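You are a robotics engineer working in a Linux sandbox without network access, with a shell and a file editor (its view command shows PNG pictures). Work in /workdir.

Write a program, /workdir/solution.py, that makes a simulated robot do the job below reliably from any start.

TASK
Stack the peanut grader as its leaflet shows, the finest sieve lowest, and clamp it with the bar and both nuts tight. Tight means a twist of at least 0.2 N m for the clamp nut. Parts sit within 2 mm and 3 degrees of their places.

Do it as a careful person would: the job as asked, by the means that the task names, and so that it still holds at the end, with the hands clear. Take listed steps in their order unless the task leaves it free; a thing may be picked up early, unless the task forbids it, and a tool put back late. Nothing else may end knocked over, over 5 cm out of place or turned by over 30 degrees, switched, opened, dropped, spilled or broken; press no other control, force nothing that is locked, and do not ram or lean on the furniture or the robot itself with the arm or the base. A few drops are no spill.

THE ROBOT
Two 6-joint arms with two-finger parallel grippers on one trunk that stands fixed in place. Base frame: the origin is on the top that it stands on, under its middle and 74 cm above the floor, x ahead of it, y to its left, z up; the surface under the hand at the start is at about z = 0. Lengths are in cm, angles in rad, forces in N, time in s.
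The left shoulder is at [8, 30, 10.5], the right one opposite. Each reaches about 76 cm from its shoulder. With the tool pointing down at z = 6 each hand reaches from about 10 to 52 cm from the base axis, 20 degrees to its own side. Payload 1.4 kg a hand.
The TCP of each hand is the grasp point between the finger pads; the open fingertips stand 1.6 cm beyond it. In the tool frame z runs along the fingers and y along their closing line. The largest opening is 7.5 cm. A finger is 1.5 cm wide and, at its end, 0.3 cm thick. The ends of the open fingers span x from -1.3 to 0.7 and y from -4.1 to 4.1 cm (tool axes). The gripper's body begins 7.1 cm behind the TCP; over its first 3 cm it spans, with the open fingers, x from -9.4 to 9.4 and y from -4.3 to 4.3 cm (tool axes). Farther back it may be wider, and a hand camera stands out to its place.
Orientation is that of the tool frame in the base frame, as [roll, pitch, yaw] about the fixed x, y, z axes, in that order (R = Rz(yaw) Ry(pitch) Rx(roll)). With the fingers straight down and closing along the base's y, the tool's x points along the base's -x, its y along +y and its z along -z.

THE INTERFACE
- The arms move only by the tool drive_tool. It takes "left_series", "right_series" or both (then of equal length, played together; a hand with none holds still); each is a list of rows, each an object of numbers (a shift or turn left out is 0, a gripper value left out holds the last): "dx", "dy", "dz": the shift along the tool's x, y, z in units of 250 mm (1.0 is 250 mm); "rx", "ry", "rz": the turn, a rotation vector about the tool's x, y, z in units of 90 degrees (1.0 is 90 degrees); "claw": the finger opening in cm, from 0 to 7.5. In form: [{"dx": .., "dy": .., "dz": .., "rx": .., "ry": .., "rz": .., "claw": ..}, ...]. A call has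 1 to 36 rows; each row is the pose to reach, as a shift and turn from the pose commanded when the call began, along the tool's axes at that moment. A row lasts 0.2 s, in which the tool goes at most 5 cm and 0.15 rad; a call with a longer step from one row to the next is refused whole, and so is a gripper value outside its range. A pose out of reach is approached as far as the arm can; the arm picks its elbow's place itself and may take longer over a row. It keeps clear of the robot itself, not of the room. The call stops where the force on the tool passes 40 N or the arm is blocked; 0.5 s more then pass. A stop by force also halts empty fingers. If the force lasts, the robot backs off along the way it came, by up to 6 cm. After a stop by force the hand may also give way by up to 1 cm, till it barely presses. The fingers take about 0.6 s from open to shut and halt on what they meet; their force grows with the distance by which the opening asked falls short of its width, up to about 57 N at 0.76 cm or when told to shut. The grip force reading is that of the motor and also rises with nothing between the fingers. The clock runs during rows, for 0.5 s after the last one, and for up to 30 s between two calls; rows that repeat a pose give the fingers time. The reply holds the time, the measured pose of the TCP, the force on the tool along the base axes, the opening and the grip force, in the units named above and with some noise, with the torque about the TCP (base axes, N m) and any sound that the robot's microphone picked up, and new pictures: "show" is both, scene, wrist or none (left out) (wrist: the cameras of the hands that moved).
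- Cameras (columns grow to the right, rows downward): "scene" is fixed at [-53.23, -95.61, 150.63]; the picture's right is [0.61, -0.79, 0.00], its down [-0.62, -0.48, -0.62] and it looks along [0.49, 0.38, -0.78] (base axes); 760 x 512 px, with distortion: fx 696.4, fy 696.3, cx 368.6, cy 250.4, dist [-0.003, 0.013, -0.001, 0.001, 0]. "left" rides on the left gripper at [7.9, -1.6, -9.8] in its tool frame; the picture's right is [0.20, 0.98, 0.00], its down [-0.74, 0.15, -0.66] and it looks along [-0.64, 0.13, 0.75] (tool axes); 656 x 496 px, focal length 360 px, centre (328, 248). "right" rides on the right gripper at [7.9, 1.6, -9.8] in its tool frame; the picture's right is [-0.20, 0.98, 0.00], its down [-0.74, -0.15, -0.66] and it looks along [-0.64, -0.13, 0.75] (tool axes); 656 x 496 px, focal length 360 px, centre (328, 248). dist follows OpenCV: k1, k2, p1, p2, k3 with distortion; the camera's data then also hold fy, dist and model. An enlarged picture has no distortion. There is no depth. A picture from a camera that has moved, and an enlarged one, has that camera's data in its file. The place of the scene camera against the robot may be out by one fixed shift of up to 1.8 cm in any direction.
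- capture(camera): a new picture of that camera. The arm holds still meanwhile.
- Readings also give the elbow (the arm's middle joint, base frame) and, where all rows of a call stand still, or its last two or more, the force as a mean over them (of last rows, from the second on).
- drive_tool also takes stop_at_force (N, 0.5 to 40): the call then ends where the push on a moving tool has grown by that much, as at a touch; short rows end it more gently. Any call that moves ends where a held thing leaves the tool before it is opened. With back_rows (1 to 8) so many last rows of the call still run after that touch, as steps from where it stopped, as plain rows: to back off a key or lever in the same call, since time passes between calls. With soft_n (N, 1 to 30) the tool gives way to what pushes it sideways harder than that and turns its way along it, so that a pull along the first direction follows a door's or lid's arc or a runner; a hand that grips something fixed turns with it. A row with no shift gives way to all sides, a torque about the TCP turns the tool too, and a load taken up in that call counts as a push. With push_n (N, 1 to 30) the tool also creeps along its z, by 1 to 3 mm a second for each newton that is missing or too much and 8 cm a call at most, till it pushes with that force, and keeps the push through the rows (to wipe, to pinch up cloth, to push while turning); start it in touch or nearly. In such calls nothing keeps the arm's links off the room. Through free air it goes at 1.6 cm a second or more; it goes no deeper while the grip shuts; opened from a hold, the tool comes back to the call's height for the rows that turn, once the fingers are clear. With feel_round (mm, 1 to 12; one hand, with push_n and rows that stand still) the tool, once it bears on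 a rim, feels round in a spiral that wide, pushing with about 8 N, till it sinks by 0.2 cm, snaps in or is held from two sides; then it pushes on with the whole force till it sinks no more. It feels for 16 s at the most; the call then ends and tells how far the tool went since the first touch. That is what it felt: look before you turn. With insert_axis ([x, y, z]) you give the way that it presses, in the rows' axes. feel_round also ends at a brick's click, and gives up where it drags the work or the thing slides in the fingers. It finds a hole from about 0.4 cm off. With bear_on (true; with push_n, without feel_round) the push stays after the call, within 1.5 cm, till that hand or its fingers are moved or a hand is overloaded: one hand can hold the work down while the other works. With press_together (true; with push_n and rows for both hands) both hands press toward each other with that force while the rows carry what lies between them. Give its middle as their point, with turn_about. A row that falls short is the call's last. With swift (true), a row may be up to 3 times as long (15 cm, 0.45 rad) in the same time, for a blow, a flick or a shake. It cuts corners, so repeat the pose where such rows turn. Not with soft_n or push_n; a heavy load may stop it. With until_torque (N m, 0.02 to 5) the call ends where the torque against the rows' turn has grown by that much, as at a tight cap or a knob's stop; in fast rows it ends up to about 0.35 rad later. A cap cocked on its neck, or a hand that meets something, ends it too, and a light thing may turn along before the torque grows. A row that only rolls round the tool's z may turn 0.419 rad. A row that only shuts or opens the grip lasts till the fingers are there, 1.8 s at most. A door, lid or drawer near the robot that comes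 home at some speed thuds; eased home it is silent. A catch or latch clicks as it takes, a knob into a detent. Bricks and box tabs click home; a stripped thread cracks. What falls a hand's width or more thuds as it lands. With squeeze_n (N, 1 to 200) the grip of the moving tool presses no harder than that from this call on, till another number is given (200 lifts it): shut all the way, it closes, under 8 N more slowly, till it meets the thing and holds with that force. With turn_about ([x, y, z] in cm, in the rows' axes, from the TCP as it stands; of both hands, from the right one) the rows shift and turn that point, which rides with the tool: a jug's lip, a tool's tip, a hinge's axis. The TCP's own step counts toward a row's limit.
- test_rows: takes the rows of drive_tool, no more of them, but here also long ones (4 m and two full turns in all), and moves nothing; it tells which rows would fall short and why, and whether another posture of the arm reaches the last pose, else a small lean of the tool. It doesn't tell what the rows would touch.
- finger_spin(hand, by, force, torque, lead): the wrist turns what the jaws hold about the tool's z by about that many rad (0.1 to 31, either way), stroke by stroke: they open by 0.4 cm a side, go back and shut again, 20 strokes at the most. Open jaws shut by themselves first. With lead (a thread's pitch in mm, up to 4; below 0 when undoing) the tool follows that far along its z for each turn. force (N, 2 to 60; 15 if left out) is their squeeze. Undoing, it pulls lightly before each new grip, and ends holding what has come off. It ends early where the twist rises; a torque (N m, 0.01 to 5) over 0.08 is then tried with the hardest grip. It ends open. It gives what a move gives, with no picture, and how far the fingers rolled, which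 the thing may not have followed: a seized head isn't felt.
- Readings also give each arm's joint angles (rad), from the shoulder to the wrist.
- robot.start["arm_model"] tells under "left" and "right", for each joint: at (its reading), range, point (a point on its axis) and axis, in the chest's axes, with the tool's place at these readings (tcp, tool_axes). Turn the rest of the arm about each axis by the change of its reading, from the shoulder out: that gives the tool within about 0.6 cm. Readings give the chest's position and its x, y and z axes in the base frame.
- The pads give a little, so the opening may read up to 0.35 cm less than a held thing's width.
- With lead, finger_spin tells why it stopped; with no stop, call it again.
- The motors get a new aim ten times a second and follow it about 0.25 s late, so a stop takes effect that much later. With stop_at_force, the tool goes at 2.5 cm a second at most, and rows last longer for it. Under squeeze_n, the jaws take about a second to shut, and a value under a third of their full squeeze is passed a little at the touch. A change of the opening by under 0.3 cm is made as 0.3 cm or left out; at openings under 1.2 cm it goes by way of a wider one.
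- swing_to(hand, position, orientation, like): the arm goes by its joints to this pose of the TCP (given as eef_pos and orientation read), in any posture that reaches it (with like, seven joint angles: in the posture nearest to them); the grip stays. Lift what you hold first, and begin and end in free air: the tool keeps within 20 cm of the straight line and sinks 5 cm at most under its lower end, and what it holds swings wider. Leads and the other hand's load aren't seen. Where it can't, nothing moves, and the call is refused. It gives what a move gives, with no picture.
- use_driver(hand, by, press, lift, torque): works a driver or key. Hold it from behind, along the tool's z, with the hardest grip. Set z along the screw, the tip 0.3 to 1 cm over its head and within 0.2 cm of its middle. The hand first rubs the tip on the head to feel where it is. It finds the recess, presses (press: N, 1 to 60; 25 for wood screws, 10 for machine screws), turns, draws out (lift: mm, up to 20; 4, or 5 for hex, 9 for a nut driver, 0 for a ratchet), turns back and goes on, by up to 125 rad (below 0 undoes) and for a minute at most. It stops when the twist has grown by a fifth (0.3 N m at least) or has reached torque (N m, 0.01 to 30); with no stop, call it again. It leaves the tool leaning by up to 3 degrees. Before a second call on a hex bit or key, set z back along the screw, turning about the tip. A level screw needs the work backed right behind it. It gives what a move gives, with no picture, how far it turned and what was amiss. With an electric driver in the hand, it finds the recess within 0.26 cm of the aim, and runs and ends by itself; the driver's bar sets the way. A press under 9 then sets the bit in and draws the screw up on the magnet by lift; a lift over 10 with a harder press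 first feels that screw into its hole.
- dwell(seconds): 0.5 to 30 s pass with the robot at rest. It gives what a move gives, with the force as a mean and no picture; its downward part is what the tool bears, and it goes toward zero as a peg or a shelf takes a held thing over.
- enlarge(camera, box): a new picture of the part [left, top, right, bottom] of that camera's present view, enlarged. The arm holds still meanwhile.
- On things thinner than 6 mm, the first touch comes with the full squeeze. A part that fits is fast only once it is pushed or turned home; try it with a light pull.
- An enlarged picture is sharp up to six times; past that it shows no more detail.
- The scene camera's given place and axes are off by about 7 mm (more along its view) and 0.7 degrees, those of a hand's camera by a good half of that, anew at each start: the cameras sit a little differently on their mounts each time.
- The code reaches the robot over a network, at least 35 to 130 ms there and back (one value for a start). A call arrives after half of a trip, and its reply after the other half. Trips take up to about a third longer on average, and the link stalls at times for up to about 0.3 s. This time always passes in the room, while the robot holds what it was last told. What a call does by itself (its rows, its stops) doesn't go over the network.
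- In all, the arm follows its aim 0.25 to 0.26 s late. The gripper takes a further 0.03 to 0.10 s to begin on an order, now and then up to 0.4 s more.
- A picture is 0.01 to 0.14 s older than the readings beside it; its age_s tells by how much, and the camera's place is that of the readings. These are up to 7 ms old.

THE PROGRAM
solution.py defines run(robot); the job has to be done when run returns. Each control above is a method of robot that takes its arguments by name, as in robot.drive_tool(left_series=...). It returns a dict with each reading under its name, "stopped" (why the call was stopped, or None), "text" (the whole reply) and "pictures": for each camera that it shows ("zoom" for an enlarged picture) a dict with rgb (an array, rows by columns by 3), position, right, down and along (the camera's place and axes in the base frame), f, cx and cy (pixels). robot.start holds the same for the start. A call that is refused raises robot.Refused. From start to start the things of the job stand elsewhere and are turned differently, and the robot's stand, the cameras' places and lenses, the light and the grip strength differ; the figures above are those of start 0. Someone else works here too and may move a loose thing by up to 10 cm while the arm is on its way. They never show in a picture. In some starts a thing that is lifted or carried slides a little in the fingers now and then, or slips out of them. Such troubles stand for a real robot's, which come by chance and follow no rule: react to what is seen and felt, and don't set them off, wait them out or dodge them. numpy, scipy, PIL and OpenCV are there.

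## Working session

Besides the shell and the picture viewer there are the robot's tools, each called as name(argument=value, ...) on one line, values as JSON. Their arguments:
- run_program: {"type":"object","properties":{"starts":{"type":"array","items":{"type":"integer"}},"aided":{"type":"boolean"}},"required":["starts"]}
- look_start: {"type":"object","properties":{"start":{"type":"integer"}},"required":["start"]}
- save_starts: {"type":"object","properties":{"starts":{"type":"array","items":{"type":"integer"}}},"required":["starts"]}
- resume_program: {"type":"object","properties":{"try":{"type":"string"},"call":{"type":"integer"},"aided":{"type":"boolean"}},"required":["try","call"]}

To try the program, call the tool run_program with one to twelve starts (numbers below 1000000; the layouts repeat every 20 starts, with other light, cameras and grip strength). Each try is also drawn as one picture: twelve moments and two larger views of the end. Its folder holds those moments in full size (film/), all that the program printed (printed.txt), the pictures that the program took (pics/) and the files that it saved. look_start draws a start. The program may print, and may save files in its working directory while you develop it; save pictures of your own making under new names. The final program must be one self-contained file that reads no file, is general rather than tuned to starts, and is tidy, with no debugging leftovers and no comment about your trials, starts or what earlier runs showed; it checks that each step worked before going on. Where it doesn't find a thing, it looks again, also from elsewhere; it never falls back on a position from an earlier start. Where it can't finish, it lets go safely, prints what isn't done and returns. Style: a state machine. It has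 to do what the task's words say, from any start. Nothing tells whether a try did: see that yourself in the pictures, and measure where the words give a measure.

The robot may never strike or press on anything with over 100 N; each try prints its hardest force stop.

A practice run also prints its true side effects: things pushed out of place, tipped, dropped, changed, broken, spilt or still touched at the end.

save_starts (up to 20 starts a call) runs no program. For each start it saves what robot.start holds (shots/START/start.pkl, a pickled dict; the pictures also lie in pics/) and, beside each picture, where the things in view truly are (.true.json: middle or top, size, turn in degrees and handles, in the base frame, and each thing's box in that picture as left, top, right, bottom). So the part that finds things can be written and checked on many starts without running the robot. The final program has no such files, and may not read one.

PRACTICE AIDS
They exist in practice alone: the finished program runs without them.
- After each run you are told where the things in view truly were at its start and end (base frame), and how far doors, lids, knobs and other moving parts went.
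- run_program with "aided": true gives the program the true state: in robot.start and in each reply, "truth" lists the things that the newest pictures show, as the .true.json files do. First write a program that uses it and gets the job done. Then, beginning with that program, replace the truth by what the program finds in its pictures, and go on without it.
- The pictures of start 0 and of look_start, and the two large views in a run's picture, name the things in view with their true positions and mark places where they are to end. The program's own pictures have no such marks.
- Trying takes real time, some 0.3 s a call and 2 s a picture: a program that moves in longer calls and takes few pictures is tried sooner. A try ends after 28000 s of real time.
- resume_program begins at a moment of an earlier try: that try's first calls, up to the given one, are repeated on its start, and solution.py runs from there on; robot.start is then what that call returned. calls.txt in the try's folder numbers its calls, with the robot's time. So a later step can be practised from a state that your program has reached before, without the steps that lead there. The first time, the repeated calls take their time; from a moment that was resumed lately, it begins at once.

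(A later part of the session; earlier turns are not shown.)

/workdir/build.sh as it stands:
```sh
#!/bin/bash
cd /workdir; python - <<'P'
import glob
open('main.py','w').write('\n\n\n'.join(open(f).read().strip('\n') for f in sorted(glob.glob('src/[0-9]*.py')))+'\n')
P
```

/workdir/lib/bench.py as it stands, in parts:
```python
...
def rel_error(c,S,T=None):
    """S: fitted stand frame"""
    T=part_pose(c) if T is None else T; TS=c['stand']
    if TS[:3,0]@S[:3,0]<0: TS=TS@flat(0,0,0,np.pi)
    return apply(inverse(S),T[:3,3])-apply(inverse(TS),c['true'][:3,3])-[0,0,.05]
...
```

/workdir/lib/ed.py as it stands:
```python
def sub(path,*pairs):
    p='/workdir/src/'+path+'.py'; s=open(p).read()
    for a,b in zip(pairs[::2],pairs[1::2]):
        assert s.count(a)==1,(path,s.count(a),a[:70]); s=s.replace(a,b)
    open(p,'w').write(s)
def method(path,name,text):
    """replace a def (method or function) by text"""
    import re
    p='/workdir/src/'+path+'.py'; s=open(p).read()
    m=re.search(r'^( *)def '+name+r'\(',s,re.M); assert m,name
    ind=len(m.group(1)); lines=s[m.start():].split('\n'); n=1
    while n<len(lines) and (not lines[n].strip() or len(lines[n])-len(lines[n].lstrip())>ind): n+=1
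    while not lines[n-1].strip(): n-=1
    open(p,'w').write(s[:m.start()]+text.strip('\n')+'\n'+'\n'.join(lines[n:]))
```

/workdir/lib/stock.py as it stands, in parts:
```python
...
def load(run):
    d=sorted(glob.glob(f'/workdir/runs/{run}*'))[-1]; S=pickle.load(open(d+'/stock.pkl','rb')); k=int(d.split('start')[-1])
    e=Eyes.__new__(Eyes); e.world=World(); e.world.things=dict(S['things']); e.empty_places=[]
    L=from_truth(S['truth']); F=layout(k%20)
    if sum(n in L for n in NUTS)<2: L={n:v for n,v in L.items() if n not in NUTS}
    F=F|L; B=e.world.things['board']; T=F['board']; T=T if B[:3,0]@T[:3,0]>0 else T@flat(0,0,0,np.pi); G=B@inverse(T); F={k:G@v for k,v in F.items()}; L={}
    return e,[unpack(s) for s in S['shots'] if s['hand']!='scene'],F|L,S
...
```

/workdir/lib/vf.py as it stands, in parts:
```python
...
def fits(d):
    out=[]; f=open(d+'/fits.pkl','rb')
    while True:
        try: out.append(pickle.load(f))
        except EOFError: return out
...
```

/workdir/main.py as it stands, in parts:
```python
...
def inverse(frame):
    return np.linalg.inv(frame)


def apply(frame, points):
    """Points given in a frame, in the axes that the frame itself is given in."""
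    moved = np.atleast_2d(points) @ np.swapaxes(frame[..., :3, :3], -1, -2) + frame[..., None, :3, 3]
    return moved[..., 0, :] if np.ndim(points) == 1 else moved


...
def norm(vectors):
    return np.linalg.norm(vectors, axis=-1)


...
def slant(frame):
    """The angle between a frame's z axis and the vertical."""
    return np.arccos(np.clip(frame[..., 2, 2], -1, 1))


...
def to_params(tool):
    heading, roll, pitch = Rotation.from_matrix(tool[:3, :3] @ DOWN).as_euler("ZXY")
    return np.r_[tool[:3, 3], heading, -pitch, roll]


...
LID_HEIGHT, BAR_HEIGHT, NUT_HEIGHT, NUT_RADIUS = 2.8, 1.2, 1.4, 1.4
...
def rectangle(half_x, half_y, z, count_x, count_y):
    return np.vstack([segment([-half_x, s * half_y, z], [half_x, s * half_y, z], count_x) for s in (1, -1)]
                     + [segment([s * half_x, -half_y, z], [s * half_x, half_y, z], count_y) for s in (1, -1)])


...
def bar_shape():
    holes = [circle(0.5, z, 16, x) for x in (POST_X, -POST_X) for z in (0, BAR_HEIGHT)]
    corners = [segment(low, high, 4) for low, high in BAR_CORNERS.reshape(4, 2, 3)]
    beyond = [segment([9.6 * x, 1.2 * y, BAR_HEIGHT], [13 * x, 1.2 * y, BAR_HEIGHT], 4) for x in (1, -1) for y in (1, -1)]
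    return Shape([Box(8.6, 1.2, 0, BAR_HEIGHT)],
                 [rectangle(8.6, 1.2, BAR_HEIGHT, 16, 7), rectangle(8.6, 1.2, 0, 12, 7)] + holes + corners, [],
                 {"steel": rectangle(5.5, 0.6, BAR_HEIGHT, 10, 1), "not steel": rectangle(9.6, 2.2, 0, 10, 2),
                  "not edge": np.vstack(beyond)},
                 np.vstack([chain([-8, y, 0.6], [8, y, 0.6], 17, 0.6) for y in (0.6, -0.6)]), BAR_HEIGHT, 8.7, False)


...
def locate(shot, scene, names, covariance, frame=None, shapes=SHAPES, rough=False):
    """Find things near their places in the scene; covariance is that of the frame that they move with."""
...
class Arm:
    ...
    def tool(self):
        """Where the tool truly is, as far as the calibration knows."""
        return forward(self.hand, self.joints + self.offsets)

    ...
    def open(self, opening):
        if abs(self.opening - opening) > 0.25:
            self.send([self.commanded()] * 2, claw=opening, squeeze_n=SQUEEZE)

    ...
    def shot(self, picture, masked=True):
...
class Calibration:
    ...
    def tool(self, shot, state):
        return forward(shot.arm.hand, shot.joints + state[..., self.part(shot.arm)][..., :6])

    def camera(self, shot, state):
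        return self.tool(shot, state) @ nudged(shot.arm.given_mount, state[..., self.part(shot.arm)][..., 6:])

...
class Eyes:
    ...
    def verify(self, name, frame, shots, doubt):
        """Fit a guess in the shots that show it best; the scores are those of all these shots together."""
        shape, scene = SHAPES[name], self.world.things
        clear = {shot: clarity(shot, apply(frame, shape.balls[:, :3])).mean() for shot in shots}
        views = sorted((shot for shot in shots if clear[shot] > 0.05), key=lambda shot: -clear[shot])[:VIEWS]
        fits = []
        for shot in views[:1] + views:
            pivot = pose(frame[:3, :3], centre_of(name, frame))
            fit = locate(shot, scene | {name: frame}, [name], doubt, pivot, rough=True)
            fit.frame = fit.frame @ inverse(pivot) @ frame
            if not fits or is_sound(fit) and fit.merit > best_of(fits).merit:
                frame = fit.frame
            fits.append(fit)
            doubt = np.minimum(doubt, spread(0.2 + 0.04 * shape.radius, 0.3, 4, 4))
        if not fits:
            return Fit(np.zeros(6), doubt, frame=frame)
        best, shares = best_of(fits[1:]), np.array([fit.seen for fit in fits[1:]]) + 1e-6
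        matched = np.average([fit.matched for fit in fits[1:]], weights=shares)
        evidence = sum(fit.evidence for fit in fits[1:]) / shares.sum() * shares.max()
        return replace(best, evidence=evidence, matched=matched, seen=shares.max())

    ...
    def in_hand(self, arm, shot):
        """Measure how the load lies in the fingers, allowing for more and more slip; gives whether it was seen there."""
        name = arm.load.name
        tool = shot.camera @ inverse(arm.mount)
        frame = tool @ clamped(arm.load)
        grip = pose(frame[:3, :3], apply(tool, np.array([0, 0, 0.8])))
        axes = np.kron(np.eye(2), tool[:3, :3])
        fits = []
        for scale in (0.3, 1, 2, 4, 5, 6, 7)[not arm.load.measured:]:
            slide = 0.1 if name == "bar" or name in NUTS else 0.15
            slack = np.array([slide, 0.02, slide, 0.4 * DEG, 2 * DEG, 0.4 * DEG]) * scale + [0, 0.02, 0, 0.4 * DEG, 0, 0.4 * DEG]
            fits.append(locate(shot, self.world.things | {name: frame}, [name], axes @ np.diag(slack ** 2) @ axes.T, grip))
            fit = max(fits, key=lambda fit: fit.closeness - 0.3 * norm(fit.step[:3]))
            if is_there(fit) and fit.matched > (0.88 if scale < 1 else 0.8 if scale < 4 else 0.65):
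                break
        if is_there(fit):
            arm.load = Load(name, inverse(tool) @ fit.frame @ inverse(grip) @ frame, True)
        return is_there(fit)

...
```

View /workdir/view/a.png

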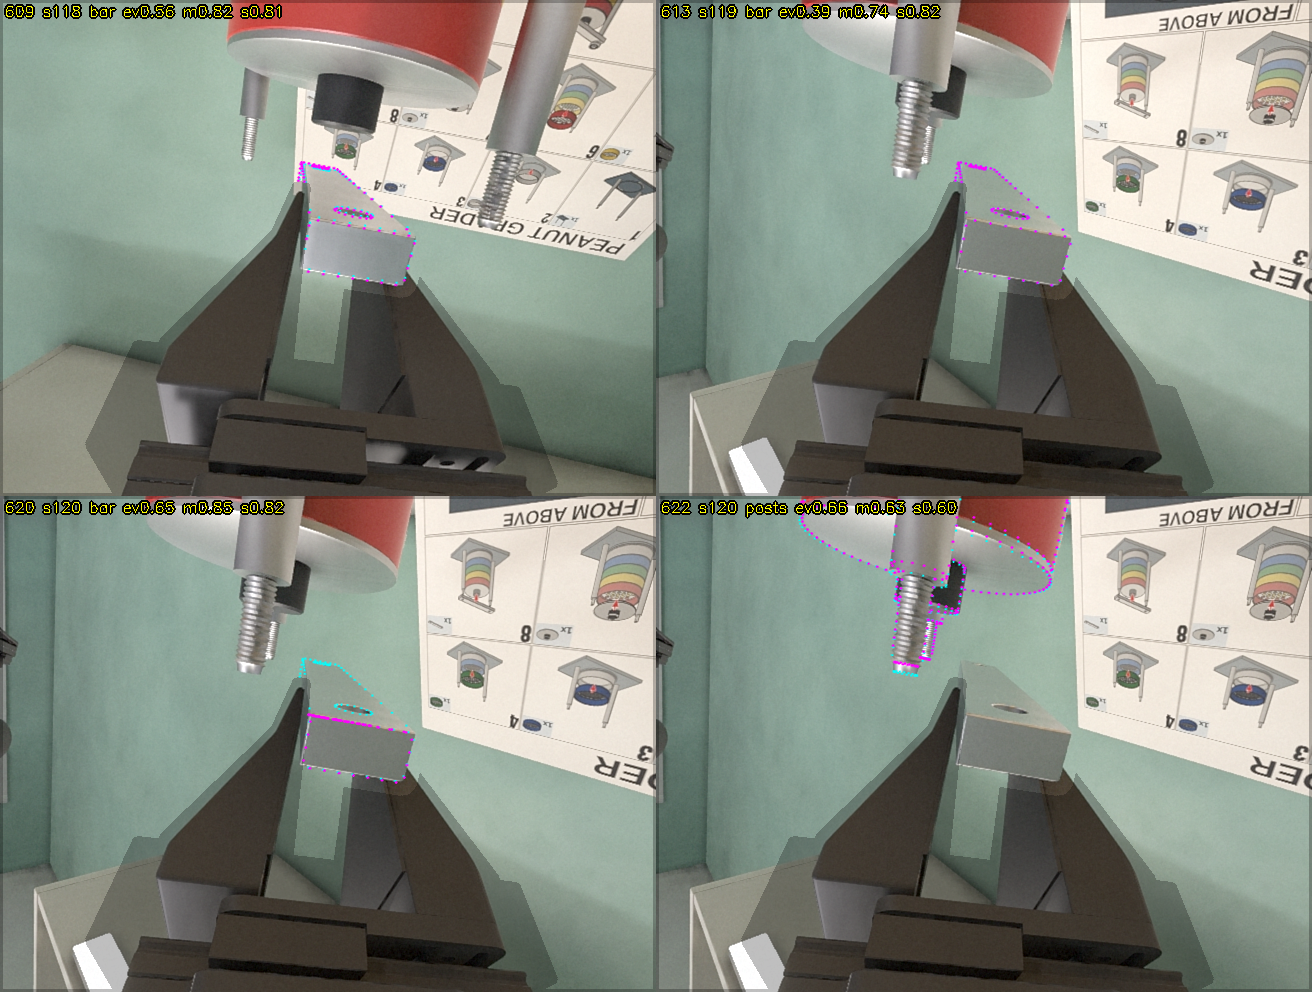

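```bash
cd /workdir; cat lib/bench.py; sed -n 1,301p src/40_plans.py
```

```text
"""cases: shots with a stand fit and a fit of a part near the stand; error of the part's place in the stand's axes"""
import sys; sys.path.insert(0,'/workdir/lib')
from vf import *
import main as m, collections
def moved(F):
    sid,cam,scene,names,cov,frame,shapes,fit=F; fr=scene[names[0]] if frame is None else frame
    return nudged(fr,fit.step)@inverse(fr)
def cases(run):
    d=rundir(run); F=fits(d); by=collections.defaultdict(list); out=[]; stand=None
    for i,f in enumerate(F): by[f[0]].append(i)
    for sid,ids in by.items():
        st=[i for i in ids if F[i][3][0] in('stand','posts')]
        if not st: continue
        meta=pickle.load(open(f'{d}/s{sid}.pkl','rb'))
        if meta['hand']=='scene' or not meta['truth']: continue
        L=from_truth(meta['truth']); stand=L.get('stand',stand)
        load=meta['extra']['load']; pt=[i for i in ids if F[i][3][0] in PARTS]
        if not pt or stand is None: continue
        name=F[pt[0]][3][0]; held=load is not None and pt[0]<st[0]
        if not held and (pt[0]<st[0] or len(pt)>2): continue
        c=[L[k] for k in (NUTS if name in NUTS else [name]) if k in L]
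        if not c: continue
        T=max(c,key=lambda T:T[2,3])
        out.append(dict(d=d,run=run,sid=sid,name=name,held=held,st=F[st[0]],sti=st[0],pt=[F[i] for i in pt if F[i][3][0]==name],true=T,stand=stand,L=L))
    return out
def part_pose(c):
    f=max(c['pt'],key=lambda f:f[7].merit); T=moved(f)@f[2][c['name']]
    return c['st'][1]@inverse(f[1])@T
def rel_error(c,S,T=None):
    """S: fitted stand frame"""
    T=part_pose(c) if T is None else T; TS=c['stand']
    if TS[:3,0]@S[:3,0]<0: TS=TS@flat(0,0,0,np.pi)
    return apply(inverse(S),T[:3,3])-apply(inverse(TS),c['true'][:3,3])-[0,0,.05]
if __name__=='__main__':
    C=[]
    for r in sys.argv[1:]: C+=cases(r)
    pickle.dump(C,open('/workdir/lib/cases.pkl','wb')); print(len(C))
    G=collections.defaultdict(list)
    for c in C:
        f=c['st']; S=moved(f)@f[2][f[3][0]]; G[c['run'][4:],c['name'],c['held']].append(np.r_[rel_error(c,S),f[7].matched,f[7].seen])
    for k,v in G.items():
        v=np.array(v)
        if k[2]: print(k,len(v),'mean',v[:,:3].mean(0),'sd',v[:,:3].std(0),'m',v[:,3].mean().round(2),'seen',v[:,4].mean().round(2))
# ---------------------------------------------------------------------------------------------------
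# Choosing grips

LEANS = np.arange(10, 76, 5) * DEG
HOVER, RETREAT = 5.0, 2.5
DESCENT = np.outer([HOVER, 2, 0], UP)
GOOD_ROOM, LEAST_ROOM = 2.2, 0.3
TUMBLED = 35 * DEG


@dataclass
class Transfer:
    """One pick and place. The goal is the thing's seat, or a stop on the way where the grip can change.

    Lean, side and heading give the grip at the pick; hold is the tool's pose at the goal, in the goal's axes.
    """
    name: str
    arm: "Arm"
    lean: float
    side: float
    heading: float
    goal: np.ndarray
    hold: np.ndarray
    final: bool
    troubles: int = 0


@dataclass
class Stroke:
    """The arc of headings along which a hand turns a nut down."""
    arm: "Arm"
    lean: float
    first: float
    last: float
    merit: float

    def tools(self, nut):
        count = int((self.first - self.last) / (6 * DEG)) + 2
        return grip_pose(NUTS[0], nut, np.linspace(self.first, self.last, count), self.lean)


def is_ring(name):
    return name in STACK[:-1]


def grip_opening(name):
    return 2.4 if is_ring(name) else 3.3 if name == "bar" else 4.6


def release_opening(name):
    return 1.6 if is_ring(name) else 3.3 if name == "bar" else 4.2


def grip_pose(name, frame, heading, lean, side=0.0):
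    """The tool's pose for a grip: on a ring's wall to one side, on the bar at or before its middle, else centred."""
    fingers = leaning(0.0, lean)
    pad = fingers @ ([-0.5, 0, 0.4] if is_ring(name) else [0, 0, 1.1])
    lowest = np.minimum((fingers @ [0.6, 0, 1.6])[..., 2], (fingers @ [-0.4, 0, 1.6])[..., 2])
    ahead, aside = (3.0 * side, 0.0) if name == "bar" else (0.0, WALL_MIDDLE * side)
    within = pose(fingers, vector(ahead - pad[..., 0], aside, (1.25 if name in STACK else 0.27) - lowest))
    return pose(upright(frame[:3, 2]) @ turn(2, heading), frame[:3, 3]) @ within


def tumbled_grip(frame, heading, lean):
    """The tool's pose for a grip across the head of a nut that does not stand upright."""
    if np.sin(slant(frame)) > 0.3:
        heading = heading + wrap(bearing(frame[:3, 2]) - heading, np.pi)
    fingers = leaning(heading, lean)
    place = apply(frame, 0.9 * UP) - fingers @ [0, 0, 1.0]
    ground = apply(frame, np.vstack(SHAPES[NUTS[0]].edges)[:, :3])[:, 2].min()
    lowest = place[..., 2] + np.minimum((fingers @ [0.6, 0, 1.6])[..., 2], (fingers @ [-0.4, 0, 1.6])[..., 2])
    return pose(fingers, place + np.maximum(ground + 0.2 - lowest, 0)[..., None] * UP)


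def leans_for(name):
    """The leans of a grip; the bar is not held so that the camera sees it just end on."""
    return LEANS[np.abs(LEANS - 55 * DEG) > 7 * DEG] if name == "bar" else LEANS


def sides_for(name):
    return np.array([1.0, -1.0] if is_ring(name) else [0.0, -1.0, 1.0] if name == "bar" else [0.0])


def headings_for(name, frame, step):
    if name == "bar":
        return wrap(bearing(upright(frame[:3, 2]).T @ frame[:3, 0]) + np.array([0, np.pi]))
    return np.arange(-165, 166, step) * DEG


def beside(hand, tools):
    """The shift of the held bar that uncovers the studs to the hand's camera."""
    return 2.6 * SIDE[hand] * tools[..., :3, 1] * [1, 1, 0]


def approach(name, hand, tools, side, stand):
    """Shifts from the tool's pose at a seat, in the order in which the thing comes in; the last is the hand's way out."""
    if name not in STACK:
        aside = beside(hand, tools) * (name == "bar")
        tip = (POST_TOP - SHOULDER - (0 if name == "bar" else BAR_HEIGHT)) * UP
        return np.stack([aside + tip + 1.8 * UP, aside + tip + 0.8 * UP, 0 * aside + tip, 0 * aside,
                         0 * aside + (RETREAT + (name in NUTS)) * UP], -2)
    way = side * (tools[..., :3, 1] @ stand[:3, 1]) if is_ring(name) else tools[..., :3, 2] @ stand[:3, 1]
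    out = -np.sign(way + 1e-9)[..., None] * stand[:3, 1] * (-1 if is_ring(name) else 1)
    return np.stack([far * out + high * UP for far, high in ((11.5, 3.2), (7.5, 3.0), (3.5, 2.4), (0, 1.8), (0, 0), (0, RETREAT))], -2)


def grip_table(world, name, frame, seat=False, step=5):
    """The room that each grip (arm, lean, side) has on a thing at this pose, and its best heading."""
    world, headings = world.supposing(name, None if seat else frame), headings_for(name, frame, step)
    lean, side, heading = np.meshgrid(leans_for(name), sides_for(name), headings, indexing="ij")
    tools = grip_pose(name, frame, heading, lean, side)
    touch = world.bearers(frame) | {name}
    opening = release_opening(name) if seat else grip_opening(name)
    rooms, best = [], []
    for arm in world.arms.values():
        shifts = approach(name, arm.hand, tools, side, world.things["stand"]) if seat else DESCENT
        room = world.clearance(arm, shifted(tools[..., None, :, :], shifts), opening, touch=touch)
        room = np.minimum(room.min(-1), GOOD_ROOM + 1)
        if seat and name in NUTS:
            room = np.min([np.roll(room, back, -1) for back in range(13)], axis=0)
        askew = np.abs(wrap(heading - bearing(frame[:3, 3] - arm_base(arm.hand))))
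        merit = np.minimum(room, GOOD_ROOM) + 0.2 * (room - GOOD_ROOM - 1) - 0.1 * askew
        rooms.append(merit.max(-1) + 0.4)
        best.append(headings[merit.argmax(-1)])
    return np.array(rooms), np.array(best)


def free_spots(world, name, count):
    """Poses on the board where a thing could be put down, the roomiest first."""
    board, shape = world.things["board"], SHAPES[name]
    along, across, yaw = grid(np.arange(-30, 31, 5), np.arange(-12, 13, 4), [0] if shape.round else np.arange(6) * np.pi / 6)
    spots = board @ flat(along, across, BOARD_TOP, yaw)
    points = apply(spots, shape.balls[:, :3])
    room = np.full(len(spots), 7.0)
    for other, frame in world.things.items():
        if other not in (name, "board"):
            room = np.minimum(room, distance(SHAPES[other].solids, frame, points).min(1))
    score = room - 0.08 * norm(spots[:, :2, 3] - [30, 0]) + RANDOM.uniform(0, 2, len(spots))
    return [spots[i] for i in np.argsort(-score) if room[i] > 2.5][:count]


def stops_for(world, name):
    """Where a thing can rest while the grip changes. On top of the stack, bar and nuts can be taken from the side."""
    stops = free_spots(world, name, 30 if name == "bar" else 10)
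    if name == "bar":
        across = bearing(world.things["stand"][:3, 0])
        knob = world.things["lid"][:3, 3] + LID_HEIGHT * UP
        stops += [flat(*knob, across + angle * DEG) for angle in range(40, 141, 10)]
    if name in NUTS:
        stops.append(shifted(world.things["bar"], BAR_HEIGHT * UP))
    return stops


def plan_transfer(world, name, seats, toll=0.3, failures=()):
    """The first step of the roomiest way to bring a thing to one of the seats.

    Each stop counts as toll less room; grips like those of transfers that failed count as less roomy, too.
    """
    best_lean = (40 if name == "bar" else 35 if name in NUTS else 20) * DEG
    liking = -0.8 * np.abs(leans_for(name) - best_lean)[:, None] - 0.3 * (sides_for(name) > 0) * (name == "bar")
    hands, leans, sides = np.meshgrid(list(world.arms), leans_for(name), sides_for(name), indexing="ij")
    grudge = sum(((hands == old.arm.hand) * (0.15 + 0.35 * (np.abs(leans - old.lean) < 7 * DEG) * (sides == old.side))
                  for old in failures if old.name == name), np.zeros(leans.shape))
    frames = [world.things[name]] + seats
    tables = [grip_table(world, name, frame, seat=index > 0) for index, frame in enumerate(frames)]

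    def link(first, second):
        rooms = np.minimum(tables[first][0], tables[second][0])
        rooms = np.where(rooms < LEAST_ROOM, rooms - 1000, rooms - grudge)
        merit = rooms + 0.1 * (tables[first][0] + tables[second][0]) + liking
        choice = np.unravel_index(merit.argmax(), merit.shape)
        return rooms[choice], choice

    worth = {index: np.inf for index in range(1, len(frames))}
    if max(link(0, index)[0] for index in worth) < 1.3:
        frames += stops_for(world, name)
        tables += [grip_table(world, name, frame, step=15) for frame in frames[len(tables):]]
        for _ in range(2):
            worth |= {stop: max(min(link(stop, onward)[0], value) for onward, value in worth.items()) - toll
                      for stop in range(len(seats) + 1, len(frames))}
    goal = max(worth, key=lambda index: min(link(0, index)[0] - toll * (index > len(seats)), worth[index]))
    room, choice = link(0, goal)
    if room < -500:
        raise Trouble(f"no grip reaches the {name}")
    arm, lean, side = list(world.arms.values())[choice[0]], leans_for(name)[choice[1]], sides_for(name)[choice[2]]
    hold = inverse(frames[goal]) @ grip_pose(name, frames[goal], tables[goal][1][choice], lean, side)
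    return Transfer(name, arm, lean, side, tables[0][1][choice], frames[goal], hold, goal <= len(seats))


def plan_righting(world, name):
    """A transfer that pitches a tumbled nut as near to upright as the hand can, and sets it down to fall flat."""
    frame, spots = world.things[name], np.array(free_spots(world, name, 8))
    heading, lean = grid(np.arange(-150, 151, 15) * DEG, np.arange(-35, 56, 5) * DEG)
    picks, fingers = tumbled_grip(frame, heading, lean), leaning(heading, lean)
    places = pose(fingers, spots[:, None, :3, 3] + 1.3 * UP - fingers @ [0, 0, 1.0])
    tilts = np.arccos(np.clip(frame[:3, 2] @ picks[:, :3, :3] @ fingers[:, 2].T, -1, 1))
    best, plan = -np.inf, None
    for arm in world.arms.values():
        at_pick, at_place = (world.clearance(arm, shifted(tools[..., None, :, :], DESCENT), grip_opening(name),
                                             touch={name}).min(-1) for tools in (picks, places))
        rooms = np.minimum(at_pick[:, None], at_place.max(0))
        merit = np.where(rooms > LEAST_ROOM, np.minimum(rooms, 1.5) - np.maximum(tilts, 0.3) / (15 * DEG), -np.inf)
        merit += RANDOM.uniform(0, 0.1, len(lean))
        pick, place = np.unravel_index(merit.argmax(), merit.shape)
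        if merit[pick, place] > best:
            spot, hold = at_place[:, place].argmax(), inverse(frame) @ picks[pick]
            goal = places[spot, place] @ inverse(hold)
            goal = shifted(goal, (BOARD_TOP - apply(goal, np.vstack(SHAPES[name].edges)[:, :3])[:, 2].min()) * UP)
            best, plan = merit[pick, place], Transfer(name, arm, lean[pick], 0.0, heading[pick], goal, hold, False)
    if plan is None:
        raise Trouble(f"no grip reaches the tumbled {name}")
    return plan


def clamped(load):
    """The load's pose nearest to the one noted that the shut fingers allow: square between them, and centred."""
    frame = load.frame
    for axis in (2, 0) if load.name == "bar" else (2,):
        along = frame[:3, axis]
        frame = nudged(frame, np.r_[0, 0, 0, np.cross(along, along * [1, 0, 1] / norm(along * [1, 0, 1]))])
    return shifted(frame, [0, np.sign(frame[1, 3]) * WALL_MIDDLE * is_ring(load.name) - frame[1, 3], 0])


def tool_for(load, goal, hold):
    """The tool's pose that brings the load to a goal, held about as planned."""
    yaw = bearing((hold @ load.frame)[:3, 0])
    return goal @ flat(0, 0, 0, yaw if SHAPES[load.name].round else np.pi * np.round(yaw / np.pi)) @ inverse(load.frame)


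def orbit(tool, frame, angles):
    """The tool's poses as it turns about a frame's z axis."""
    return frame @ flat(0, 0, 0, angles) @ inverse(frame) @ tool


def best_stroke(world, arms, leans, nut):
    """The long and roomy stroke that turns a nut down best."""
    headings = np.arange(-165, 166, 5) * DEG
    tools = grip_pose(NUTS[0], nut, *np.meshgrid(headings, leans))
    strokes = []
    for arm in arms:
        rooms = np.min([world.clearance(arm, shifted(tools, rise * UP), release_opening(NUTS[0]), touch=set(world.things))
                        for rise in (0, 1.5)], axis=0)
        for lean, room in zip(leans, rooms):
            for count in range(5, 27):
                least = np.lib.stride_tricks.sliding_window_view(room, count).min(1)
                start = least.argmax()
                merit = 3 * min(least[start], 1.6) + 0.2 * least[start] + 0.12 * count - 3 * abs(lean - 35 * DEG)
                if least[start] > LEAST_ROOM:
                    strokes.append(Stroke(arm, lean, headings[start + count - 1], headings[start], merit))
    if not strokes:
        raise Trouble("no hand has room to turn the nut")
    return max(strokes, key=lambda stroke: stroke.merit)


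def view_poses(world, arm, target, nearest, farthest, opening):
    """Tool poses with room to spare from which the hand's camera has a point in view below the fingers."""
    count = 1500
    radial = bearing(target - arm_base(arm.hand))
    rot = leaning(radial + RANDOM.uniform(-1.6, 1.6, count), RANDOM.uniform(-10, 50, count) * DEG,
                  RANDOM.uniform(-0.3, 0.3, count))
    rays = vector(RANDOM.uniform(-0.25, 0.25, count), RANDOM.uniform(-0.38, -0.15, count), 1)
    within = apply(arm.mount, rays * RANDOM.uniform(nearest, farthest, (count, 1)))
    tools = pose(rot, target - (rot @ within[..., None])[..., 0])
    return tools[(world.clearance(arm, tools, opening) > 3.5) & (tools[:, 2, 3] > 9)]


def clarity(shot, points, cameras=None):
    """How well a shot shows each point on the table, from 0 to 1, or would if it were taken from other cameras' poses."""
    cameras = shot.camera if cameras is None else cameras
    rays = cameras[..., None, :3, 3] - points
    shown = shot.shows(apply(shot.camera @ inverse(cameras), points).reshape(-1, 3)).reshape(rays.shape[:-1])
    return shown * ramp(rays[..., 2] / norm(rays), 0.3, 0.75) * np.minimum(1, 0.11 * shot.focal / norm(rays))


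def plan_sweep(world, places, shots, count):
    """Arms and tool poses whose pictures add most to what the shots show of some places."""
    options, views = [], []
    for arm in world.arms.values():
        params = RANDOM.uniform([12, -5, 9, -2.2, -0.4, -0.5], [48, 52, 34, 2.2, 0.9, 0.5], (5000, 6))
        tools = from_params(params * [1, SIDE[arm.hand], 1, 1, 1, 1])
        tools = tools[joint_margin(joints_for(arm.hand, tools)) > 0.1]
        tools = tools[world.clearance(arm, tools, arm.opening) > 3.0]
        options += [(arm, tool) for tool in tools]
        views.append(clarity(arm.shot(arm.robot.start["pictures"][arm.hand]), places, tools @ arm.mount))
    views, chosen = np.vstack(views), []
    cover = sum((clarity(shot, places) for shot in shots), np.zeros(len(places)))
    eyes = np.array([(tool @ arm.mount)[:3, 3] for arm, tool in options])
    while len(chosen) < count and views.any():
        best = (-np.expm1(-2 * views) @ np.exp(-2 * cover)).argmax()
        chosen.append(options[best])
        cover += views[best]
        views[norm(eyes - eyes[best]) < 8] = 0
    return sorted(chosen, key=lambda option: (option[0].hand, to_params(option[1])[3]))


def rest_pose(world, arm):
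    """A pose out of the other arm's way, swung as far outward as there is room."""
    height = 18.0 if "board" in world.things else 28.0
    swing = SIDE[arm.hand] * np.array([45, 35, 25, 15, 5, 0, -10]) * DEG
    tools = pose(leaning(swing, (height - 3) * 1.3 * DEG), arm_base(arm.hand) + vector(30 * np.cos(swing), 30 * np.sin(swing), height - 10.5))
    return tools[np.argmax(np.minimum(world.clearance(arm, tools, 2.4), 3.0))]
```

```bash
cd /workdir; sed -i 's/key=lambda f:norm(f.frame\[:3,:3\]-(a.tool@load.frame)\[:3,:3\])/key=lambda f:np.abs(f.frame[:3,:3]-(a.tool@load.frame)[:3,:3]).sum()/' lib/barc.py; export OMP_NUM_THREADS=1 OPENBLAS_NUM_THREADS=1; time python lib/barc.py
```

```text
0 033_start0 s101 lean 39 ok 1/1 n 1.0 eye 4.3 e [nan nan nan] max [nan nan nan] tilt 1.1 m 0.91 ev/s 1.90 sh/s 1.30
1 033_start0 s105 lean 39 ok 6/6 n 1.2 eye 4.3 e [ 0.    0.06 -0.01] max [0.06 0.08 0.06] tilt 1.4 m 0.87 ev/s 1.56 sh/s 1.18
2 033_start0 s114 lean 75 ok 3/3 n 1.7 eye -4.8 e [nan nan nan] max [nan nan nan] tilt 2.6 m 0.71 ev/s 0.63 sh/s 0.76
3 033_start0 s124 lean 41 ok 5/5 n 1.2 eye 3.7 e [-0.05 -0.1   0.  ] max [0.06 0.16 0.04] tilt 1.1 m 0.87 ev/s 1.31 sh/s 0.95
4 033_start0 s132 lean 74 ok 9/9 n 1.2 eye -5.0 e [ 0.08 -0.06  0.05] max [0.14 0.15 0.12] tilt 2.3 m 0.87 ev/s 0.70 sh/s 0.84
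5 033_start1 s105 lean 28 ok 9/9 n 1.3 eye 6.7 e [ 0.09 -0.04 -0.05] max [0.21 0.13 0.13] tilt 1.7 m 0.84 ev/s 1.63 sh/s 1.05
6 033_start2 s105 lean 39 ok 5/5 n 1.0 eye 5.5 e [ 0.05  0.11 -0.09] max [0.07 0.13 0.12] tilt 1.3 m 0.89 ev/s 1.45 sh/s 1.08
7 033_start2 s113 lean 62 ok 9/9 n 1.8 eye 0.0 e [ 0.37 -0.12 -0.04] max [0.49 0.42 1.47] tilt 9.7 m 0.82 ev/s 0.67 sh/s 0.81
8 033_start2 s129 lean 39 ok 1/1 n 1.0 eye 4.5 e [nan nan nan] max [nan nan nan] tilt 2.1 m 0.84 ev/s 2.12 sh/s 1.44
9 033_start2 s139 lean 44 ok 8/8 n 2.2 eye 3.7 e [ 0.07 -0.03 -0.02] max [0.13 0.18 0.1 ] tilt 1.8 m 0.79 ev/s 1.55 sh/s 1.12
10 033_start2 s150 lean 57 ok 9/9 n 1.4 eye 0.0 e [ 0.48 -0.1   0.6 ] max [0.86 0.15 0.67] tilt 4.0 m 0.81 ev/s 0.69 sh/s 0.78
11 033_start2 s244 lean 41 ok 5/5 n 1.6 eye 4.7 e [ 0.08  0.01 -0.01] max [0.09 0.02 0.03] tilt 1.8 m 0.81 ev/s 1.41 sh/s 1.11
12 033_start2 s252 lean 60 ok 2/2 n 1.0 eye -0.9 e [nan nan nan] max [nan nan nan] tilt 2.5 m 0.81 ev/s 0.68 sh/s 0.97
13 033_start3 s195 lean 26 ok 8/8 n 2.1 eye 7.8 e [0.26 0.4  0.01] max [0.31 0.5  0.09] tilt 2.0 m 0.79 ev/s 0.91 sh/s 1.12
14 033_start3 s206 lean 39 ok 5/5 n 1.4 eye 4.4 e [-0.04  0.02  0.08] max [0.08 0.06 0.11] tilt 1.7 m 0.86 ev/s 1.46 sh/s 1.07
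15 033_start3 s214 lean 50 ok 6/6 n 1.5 eye 1.9 e [-0.19  0.14  0.  ] max [0.32 0.44 0.08] tilt 0.6 m 0.84 ev/s 1.21 sh/s 0.88
16 033_start3 s223 lean 47 ok 6/6 n 3.5 eye 2.6 e [0.09 0.12 0.02] max [0.11 0.16 0.07] tilt 2.4 m 0.71 ev/s 1.27 sh/s 0.86
17 033_start3 s232 lean 40 ok 5/5 n 1.0 eye 4.6 e [ 0.07  0.08 -0.05] max [0.09 0.12 0.07] tilt 1.3 m 0.90 ev/s 1.31 sh/s 0.96
18 033_start3 s240 lean 40 ok 5/5 n 1.0 eye 4.6 e [0.01 0.01 0.02] max [0.02 0.04 0.04] tilt 0.7 m 0.83 ev/s 1.46 sh/s 1.11
19 033_start3 s248 lean 41 ok 8/8 n 2.1 eye 4.5 e [ 0.06  0.15 -0.05] max [0.15 0.27 0.07] tilt 1.8 m 0.82 ev/s 1.26 sh/s 0.93
20 033_start3 s259 lean 40 ok 6/6 n 1.3 eye 4.5 e [-0.05 -0.    0.02] max [0.07 0.04 0.06] tilt 0.8 m 0.84 ev/s 1.44 sh/s 1.13
21 033_start3 s268 lean 69 ok 2/2 n 3.0 eye -2.6 e [nan nan nan] max [nan nan nan] tilt 2.0 m 0.74 ev/s 0.38 sh/s 0.62
22 033_start3 s277 lean 40 ok 6/6 n 1.7 eye 4.5 e [0.03 0.01 0.  ] max [0.08 0.06 0.06] tilt 1.3 m 0.85 ev/s 1.56 sh/s 1.13
23 033_start3 s286 lean 40 ok 9/9 n 1.9 eye 4.4 e [ 0.02  0.09 -0.07] max [0.07 0.2  0.11] tilt 1.9 m 0.80 ev/s 1.25 sh/s 0.91
24 033_start3 s298 lean 40 ok 5/5 n 1.0 eye 4.4 e [-0.05  0.05  0.03] max [0.08 0.06 0.09] tilt 0.9 m 0.86 ev/s 1.41 sh/s 1.10
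25 033_start3 s306 lean 40 ok 6/6 n 1.8 eye 4.4 e [ 0.07  0.12 -0.05] max [0.13 0.2  0.08] tilt 1.8 m 0.81 ev/s 1.30 sh/s 0.93
26 033_start3 s315 lean 40 ok 8/8 n 1.2 eye 4.5 e [-0.03 -0.01  0.06] max [0.06 0.09 0.08] tilt 1.0 m 0.86 ev/s 1.46 sh/s 1.12
27 033_start3 s326 lean 69 ok 1/1 n 3.0 eye -2.9 e [nan nan nan] max [nan nan nan] tilt 1.1 m 0.77 ev/s 0.55 sh/s 0.77
28 033_start3 s336 lean 35 ok 5/5 n 1.0 eye 5.7 e [-0.01  0.06 -1.13] max [0.02 0.07 1.22] tilt 179.7 m 0.84 ev/s 1.49 sh/s 1.15
29 033_start3 s344 lean 39 ok 5/5 n 1.0 eye 4.8 e [ 0.01  0.1  -1.24] max [0.03 0.12 1.28] tilt 179.0 m 0.91 ev/s 1.52 sh/s 1.13
30 033_start3 s352 lean 40 ok 5/5 n 1.2 eye 4.5 e [ 0.02  0.01 -1.17] max [0.05 0.02 1.2 ] tilt 179.3 m 0.86 ev/s 1.48 sh/s 1.15
31 033_start3 s360 lean 56 ok 9/9 n 3.2 eye 0.0 e [ 0.18  0.08 -1.18] max [0.58 0.44 1.3 ] tilt 177.4 m 0.67 ev/s 0.48 sh/s 0.70
32 033_start3 s381 lean 38 ok 6/6 n 2.5 eye 5.1 e [ 0.33  0.16 -1.15] max [0.39 0.21 1.2 ] tilt 179.6 m 0.72 ev/s 1.50 sh/s 1.00
33 033_start3 s390 lean 79 ok 4/5 n 2.6 eye -3.2 e [-0.02  0.16 -1.2 ] max [0.05 0.16 1.22] tilt 177.9 m 0.41 ev/s 0.28 sh/s 0.48
34 033_start5 s106 lean 45 ok 6/6 n 2.2 eye 2.8 e [ 0.08 -0.18  0.03] max [0.14 0.25 0.18] tilt 1.4 m 0.78 ev/s 1.09 sh/s 0.94
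35 033_start5 s115 lean 50 ok 9/9 n 1.0 eye 1.8 e [0.05 0.07 0.1 ] max [0.16 0.28 0.18] tilt 1.5 m 0.90 ev/s 1.16 sh/s 0.97
36 033_start5 s268 lean 39 ok 1/1 n 3.0 eye 4.1 e [nan nan nan] max [nan nan nan] tilt 2.3 m 0.69 ev/s 1.92 sh/s 1.10
37 033_start5 s272 lean 30 ok 1/1 n 1.0 eye 6.5 e [nan nan nan] max [nan nan nan] tilt 2.1 m 0.91 ev/s 2.42 sh/s 1.49
38 033_start5 s276 lean 45 ok 9/9 n 1.0 eye 3.0 e [-0.33  0.49  0.09] max [0.37 0.54 0.11] tilt 1.5 m 0.89 ev/s 1.24 sh/s 1.06
39 033_start7 s134 lean 45 ok 6/6 n 1.2 eye 3.0 e [-0.    0.16 -0.01] max [0.05 0.17 0.07] tilt 0.9 m 0.86 ev/s 1.24 sh/s 0.99
40 033_start7 s143 lean 57 ok 8/9 n 2.4 eye -0.0 e [-0.23 -0.01 -0.45] max [0.43 0.14 0.49] tilt 3.5 m 0.62 ev/s 0.51 sh/s 0.75
41 033_start7 s161 lean 40 ok 1/1 n 1.0 eye 4.0 e [nan nan nan] max [nan nan nan] tilt 0.7 m 0.87 ev/s 1.78 sh/s 1.08
42 033_start7 s165 lean 45 ok 6/6 n 2.2 eye 3.0 e [0.07 0.16 0.01] max [0.1  0.19 0.06] tilt 1.2 m 0.80 ev/s 1.35 sh/s 1.13
43 033_start7 s174 lean 65 ok 9/9 n 1.8 eye -1.5 e [-0.16 -0.02 -0.03] max [0.23 0.02 0.09] tilt 1.2 m 0.80 ev/s 0.47 sh/s 0.68
44 033_start7 s191 lean 39 ok 1/1 n 2.0 eye 4.2 e [nan nan nan] max [nan nan nan] tilt 0.8 m 0.94 ev/s 2.43 sh/s 1.51
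45 033_start7 s195 lean 45 ok 5/5 n 2.2 eye 3.1 e [0.09 0.11 0.02] max [0.14 0.22 0.03] tilt 1.7 m 0.81 ev/s 1.25 sh/s 1.04
46 033_start7 s203 lean 60 ok 9/9 n 1.2 eye -0.7 e [-0.21 -0.06  0.  ] max [0.27 0.1  0.04] tilt 2.1 m 0.85 ev/s 0.44 sh/s 0.67
47 036_start5 s4 lean 39 ok 1/1 n 1.0 eye 4.1 e [nan nan nan] max [nan nan nan] tilt 0.8 m 0.85 ev/s 2.10 sh/s 1.43
48 036_start5 s8 lean 44 ok 9/9 n 1.2 eye 3.2 e [-0.07 -0.08  0.09] max [0.15 0.14 0.17] tilt 1.0 m 0.87 ev/s 1.43 sh/s 1.11
49 037_start0 s121 lean 36 ok 5/5 n 1.0 eye 5.0 e [-0.01 -0.03  0.04] max [0.04 0.07 0.09] tilt 1.6 m 0.87 ev/s 1.50 sh/s 1.11
50 037_start0 s129 lean 76 ok 9/9 n 1.3 eye -5.5 e [-0.03 -0.05  0.14] max [0.08 0.13 0.17] tilt 2.0 m 0.88 ev/s 0.67 sh/s 0.86
51 037_start0 s153 lean 41 ok 5/5 n 1.6 eye 4.0 e [-0.06 -0.06  0.09] max [0.09 0.1  0.15] tilt 1.7 m 0.85 ev/s 1.23 sh/s 0.87
52 037_start0 s161 lean 77 ok 9/9 n 1.1 eye -4.5 e [ 0.   -0.1   0.09] max [0.07 0.14 0.13] tilt 1.9 m 0.82 ev/s 0.58 sh/s 0.66
53 037_start0 s194 lean 39 ok 6/6 n 1.7 eye 4.4 e [-0.02  0.02 -1.17] max [0.18 0.12 1.21] tilt 179.4 m 0.81 ev/s 1.55 sh/s 1.17
54 037_start0 s203 lean 73 ok 9/9 n 1.6 eye -3.9 e [ 0.16 -0.03 -1.1 ] max [0.21 0.11 1.14] tilt 178.4 m 0.82 ev/s 0.57 sh/s 0.75
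55 037_start0 s241 lean 40 ok 5/5 n 1.6 eye 4.1 e [-0.   -0.07  0.03] max [0.05 0.13 0.15] tilt 1.0 m 0.85 ev/s 1.61 sh/s 1.18
56 037_start14 s103 lean 36 ok 1/1 n 1.0 eye 5.8 e [nan nan nan] max [nan nan nan] tilt 0.7 m 0.83 ev/s 1.30 sh/s 1.08
57 037_start14 s107 lean 45 ok 9/9 n 2.4 eye 3.9 e [-0.14  0.    0.05] max [0.19 0.07 0.1 ] tilt 1.3 m 0.77 ev/s 1.49 sh/s 1.19
58 037_start16 s102 lean 45 ok 9/9 n 1.1 eye 3.4 e [0.02 0.01 0.1 ] max [0.09 0.03 0.14] tilt 1.0 m 0.83 ev/s 1.60 sh/s 1.20
59 037_start2 s106 lean 39 ok 1/1 n 1.0 eye 4.5 e [nan nan nan] max [nan nan nan] tilt 1.5 m 0.88 ev/s 1.74 sh/s 1.20
60 037_start2 s110 lean 44 ok 5/5 n 1.2 eye 3.8 e [ 0.07  0.05 -0.06] max [0.07 0.05 0.1 ] tilt 1.2 m 0.85 ev/s 1.62 sh/s 1.07
61 037_start2 s118 lean 56 ok 9/9 n 1.8 eye -0.0 e [ 0.23 -0.03 -0.1 ] max [0.35 0.12 0.19] tilt 3.0 m 0.81 ev/s 0.59 sh/s 0.75
62 037_start2 s135 lean 66 ok 1/3 n 5.7 eye -1.6 e [nan nan nan] max [nan nan nan] tilt 1.1 m 0.61 ev/s 0.45 sh/s 0.64
63 037_start8 s103 lean 40 ok 5/5 n 1.4 eye 4.2 e [-0.01  0.22 -0.05] max [0.03 0.24 0.09] tilt 0.9 m 0.87 ev/s 1.52 sh/s 1.20
64 037_start8 s111 lean 65 ok 9/9 n 2.4 eye -2.6 e [-0.16  0.    0.09] max [0.31 0.09 0.13] tilt 2.3 m 0.79 ev/s 0.61 sh/s 0.79
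65 037_start8 s158 lean 64 ok 3/3 n 2.0 eye -1.4 e [nan nan nan] max [nan nan nan] tilt 2.7 m 0.80 ev/s 0.33 sh/s 0.58
66 038_start0 s115 lean 45 ok 5/5 n 1.8 eye 2.6 e [-0.07 -0.12 -0.01] max [0.11 0.2  0.06] tilt 1.1 m 0.81 ev/s 1.37 sh/s 1.05
67 038_start0 s123 lean 75 ok 8/9 n 1.9 eye -3.9 e [-0.15 -0.04  0.14] max [0.19 0.06 0.19] tilt 2.0 m 0.67 ev/s 0.47 sh/s 0.55
68 038_start10 s154 lean 43 ok 5/5 n 1.6 eye 4.0 e [0.16 0.07 0.03] max [0.17 0.09 0.12] tilt 1.5 m 0.84 ev/s 1.11 sh/s 0.97
69 038_start10 s162 lean 66 ok 9/9 n 3.0 eye 0.0 e [ 0.19 -0.02  0.04] max [0.24 0.93 1.7 ] tilt 11.3 m 0.74 ev/s 0.40 sh/s 0.61
70 038_start11 s119 lean 45 ok 9/9 n 1.0 eye 3.2 e [ 0.05 -0.04  0.07] max [0.13 0.09 0.17] tilt 1.4 m 0.85 ev/s 1.27 sh/s 1.06
71 038_start15 s110 lean 40 ok 5/5 n 1.6 eye 4.5 e [ 0.06  0.04 -0.01] max [0.11 0.07 0.04] tilt 1.9 m 0.86 ev/s 1.45 sh/s 1.07
72 038_start15 s118 lean 55 ok 9/9 n 2.4 eye -0.1 e [1.07 0.02 1.8 ] max [1.17 0.6  1.91] tilt 12.6 m 0.73 ev/s 0.53 sh/s 0.75
73 038_start15 s162 lean 40 ok 1/1 n 1.0 eye 4.5 e [nan nan nan] max [nan nan nan] tilt 0.8 m 0.88 ev/s 1.59 sh/s 1.23
74 038_start15 s166 lean 56 ok 9/9 n 3.0 eye 1.3 e [ 0.25  0.24 -1.44] max [0.38 0.28 1.54] tilt 10.0 m 0.85 ev/s 0.94 sh/s 0.72
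75 038_start15 s209 lean 45 ok 9/9 n 2.6 eye 3.3 e [ 0.12 -0.1   0.1 ] max [0.17 0.13 0.11] tilt 1.4 m 0.74 ev/s 1.25 sh/s 1.02
76 038_start2 s108 lean 39 ok 1/1 n 2.0 eye 4.7 e [nan nan nan] max [nan nan nan] tilt 0.7 m 0.88 ev/s 1.90 sh/s 1.25
77 038_start2 s118 lean 40 ok 1/1 n 1.0 eye 4.4 e [nan nan nan] max [nan nan nan] tilt 1.7 m 0.83 ev/s 1.66 sh/s 1.21
78 038_start2 s122 lean 45 ok 5/5 n 1.8 eye 3.6 e [ 0.06 -0.04 -0.01] max [0.1  0.06 0.09] tilt 0.6 m 0.82 ev/s 1.60 sh/s 1.17
79 038_start2 s130 lean 66 ok 9/9 n 2.2 eye -1.0 e [ 0.2  -0.01 -0.03] max [0.38 0.09 0.07] tilt 1.9 m 0.80 ev/s 0.54 sh/s 0.68
80 038_start3 s116 lean 35 ok 5/5 n 1.8 eye 5.5 e [0.54 0.31 0.01] max [0.58 0.37 0.05] tilt 1.3 m 0.82 ev/s 0.83 sh/s 1.05
81 038_start3 s135 lean 65 ok 9/9 n 2.2 eye 0.0 e [-0.23 -0.01  0.15] max [0.43 0.11 1.88] tilt 10.0 m 0.81 ev/s 0.41 sh/s 0.65
82 038_start3 s165 lean 39 ok 5/5 n 2.0 eye 4.6 e [ 0.05  0.01 -0.01] max [0.09 0.03 0.03] tilt 3.5 m 0.80 ev/s 1.55 sh/s 1.12
83 038_start3 s173 lean 56 ok 9/9 n 1.2 eye 0.0 e [0.09 0.04 0.94] max [0.19 0.11 1.04] tilt 5.6 m 0.89 ev/s 0.74 sh/s 1.01
84 038_start8 s109 lean 40 ok 5/5 n 1.2 eye 4.5 e [0.01 0.21 0.  ] max [0.02 0.25 0.05] tilt 1.4 m 0.85 ev/s 1.49 sh/s 1.16
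85 038_start8 s117 lean 55 ok 9/9 n 2.0 eye 0.8 e [-0.29 -0.02  0.88] max [0.4  0.11 1.91] tilt 11.6 m 0.76 ev/s 0.41 sh/s 0.66
all 505 ok 500 median [0.09 0.07 0.07] 90% [0.33 0.22 1.17] bad tilt 80
real	0m49.115s
user	1m31.093s
sys	0m4.875s
```

```bash
cd /workdir; PYTHONPATH=lib python - <<'EOF'
from ed import *
sub('20_shapes','''{"steel": rectangle(5.5, 0.6, BAR_HEIGHT, 10, 1), "not steel"''','''{"steel": np.vstack([rectangle(5.5, 0.6, z, 10, 1) for z in (0, BAR_HEIGHT)]),
                  "not steel"''')
sub('70_eyes','''            fits.append(locate(shot, self.world.things | {name: frame}, [name], axes @ np.diag(slack ** 2) @ axes.T, grip))
            fit = max(fits, key=lambda fit: fit.closeness - 0.3 * norm(fit.step[:3]))
''','''            fits.append(locate(shot, self.world.things | {name: frame}, [name], axes @ np.diag(slack ** 2) @ axes.T, grip))
            fit = max(fits, key=lambda fit: fit.closeness - 0.3 * norm(fit.step[:3]) - end_on(fit))
''','''        fits = []
        for scale in (0.3, 1, 2, 4, 5, 6, 7)''','''        fits = []

        def end_on(fit):
            """Seen end on, the bar's edges fall onto each other and match far too well."""
            eye = apply(inverse(fit.frame @ inverse(grip) @ frame), shot.camera[:3, 3])
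            return name == "bar" and -0.4 < eye[2] < BAR_HEIGHT + 0.4

        for scale in (0.3, 1, 2, 4, 5, 6, 7)''')
EOF
./build.sh; python - <<'EOF'
import re
s=open('/workdir/lib/barc.py').read()
s=s.replace("""    if '-s' in sys.argv: E=[e for e in E if to_params(e[0]['first'][1])[4]>0 and pickle.load(open(f"{e[0]['d']}/s{e[0]['sid']}.pkl",'rb')) and e[0]['first'][1][2,2]>-0.05]""",
"""    if '-s' in sys.argv: E=[e for e in E if e[0]['first'][1][2,2]>0.24 and slant(e[0]['true'] if e[0]['true'] is not None else np.eye(4))<1]""")
s=s.replace("o['e']=rel_error(c,S,f[1]@inverse(shot.camera)@a.tool@load.frame)","o['e']=rel_error(c,S,f[1]@inverse(shot.camera)@a.tool@load.frame)*([1,1,1] if S[:3,0]@f[1][:3,2]>0 else [-1,-1,1])")
open('/workdir/lib/barc.py','w').write(s)
EOF
export OMP_NUM_THREADS=1 OPENBLAS_NUM_THREADS=1; time python lib/barc.py -s
```

```text
0 033_start0 s114 lean 75 ok 3/3 n 2.0 eye -4.7 e [nan nan nan] max [nan nan nan] tilt 2.5 m 0.71 ev/s 1.20 sh/s 0.89
1 033_start0 s132 lean 74 ok 9/9 n 1.1 eye -4.8 e [-0.08  0.06  0.06] max [0.18 0.15 0.13] tilt 2.3 m 0.80 ev/s 1.03 sh/s 0.87
2 033_start3 s268 lean 69 ok 2/2 n 3.0 eye -2.6 e [nan nan nan] max [nan nan nan] tilt 2.0 m 0.74 ev/s 1.02 sh/s 0.78
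3 033_start3 s326 lean 69 ok 1/1 n 3.0 eye -2.9 e [nan nan nan] max [nan nan nan] tilt 1.1 m 0.77 ev/s 1.19 sh/s 0.93
4 037_start0 s129 lean 76 ok 9/9 n 1.2 eye -5.5 e [-0.02  0.04  0.11] max [0.08 0.12 0.15] tilt 2.2 m 0.87 ev/s 1.32 sh/s 1.01
5 037_start0 s161 lean 77 ok 9/9 n 1.1 eye -4.5 e [-0.    0.1   0.09] max [0.07 0.14 0.13] tilt 1.9 m 0.82 ev/s 1.00 sh/s 0.77
6 037_start2 s118 lean 56 ok 9/9 n 2.0 eye 0.0 e [ 0.23 -0.03 -0.1 ] max [0.36 0.16 0.19] tilt 3.0 m 0.80 ev/s 1.13 sh/s 0.89
7 037_start2 s135 lean 66 ok 3/3 n 4.7 eye -1.7 e [nan nan nan] max [nan nan nan] tilt 2.2 m 0.59 ev/s 1.15 sh/s 0.76
8 037_start8 s111 lean 65 ok 9/9 n 3.3 eye -2.5 e [0.07 0.03 0.07] max [0.29 0.09 0.11] tilt 5.3 m 0.60 ev/s 1.15 sh/s 0.86
9 038_start0 s123 lean 75 ok 9/9 n 1.4 eye -3.9 e [0.16 0.04 0.14] max [0.19 0.06 0.19] tilt 2.0 m 0.70 ev/s 0.89 sh/s 0.68
10 038_start15 s118 lean 55 ok 9/9 n 2.9 eye -1.5 e [0.2  0.06 0.02] max [0.25 0.11 0.08] tilt 1.7 m 0.69 ev/s 0.94 sh/s 0.71
11 038_start2 s130 lean 66 ok 9/9 n 2.1 eye -1.0 e [ 0.21 -0.01 -0.03] max [0.34 0.09 0.07] tilt 2.0 m 0.81 ev/s 1.05 sh/s 0.79
12 038_start3 s135 lean 65 ok 9/9 n 2.3 eye -1.5 e [-0.18  0.01  0.15] max [0.43 0.07 0.17] tilt 2.4 m 0.71 ev/s 0.86 sh/s 0.73
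13 038_start8 s117 lean 55 ok 9/9 n 2.6 eye -0.9 e [0.12 0.02 0.  ] max [0.3  0.11 0.06] tilt 2.2 m 0.74 ev/s 0.97 sh/s 0.83
all 99 ok 99 median [0.13 0.05 0.09] 90% [0.28 0.12 0.15] bad tilt 1
real	0m10.991s
user	0m19.857s
sys	0m1.321s
```

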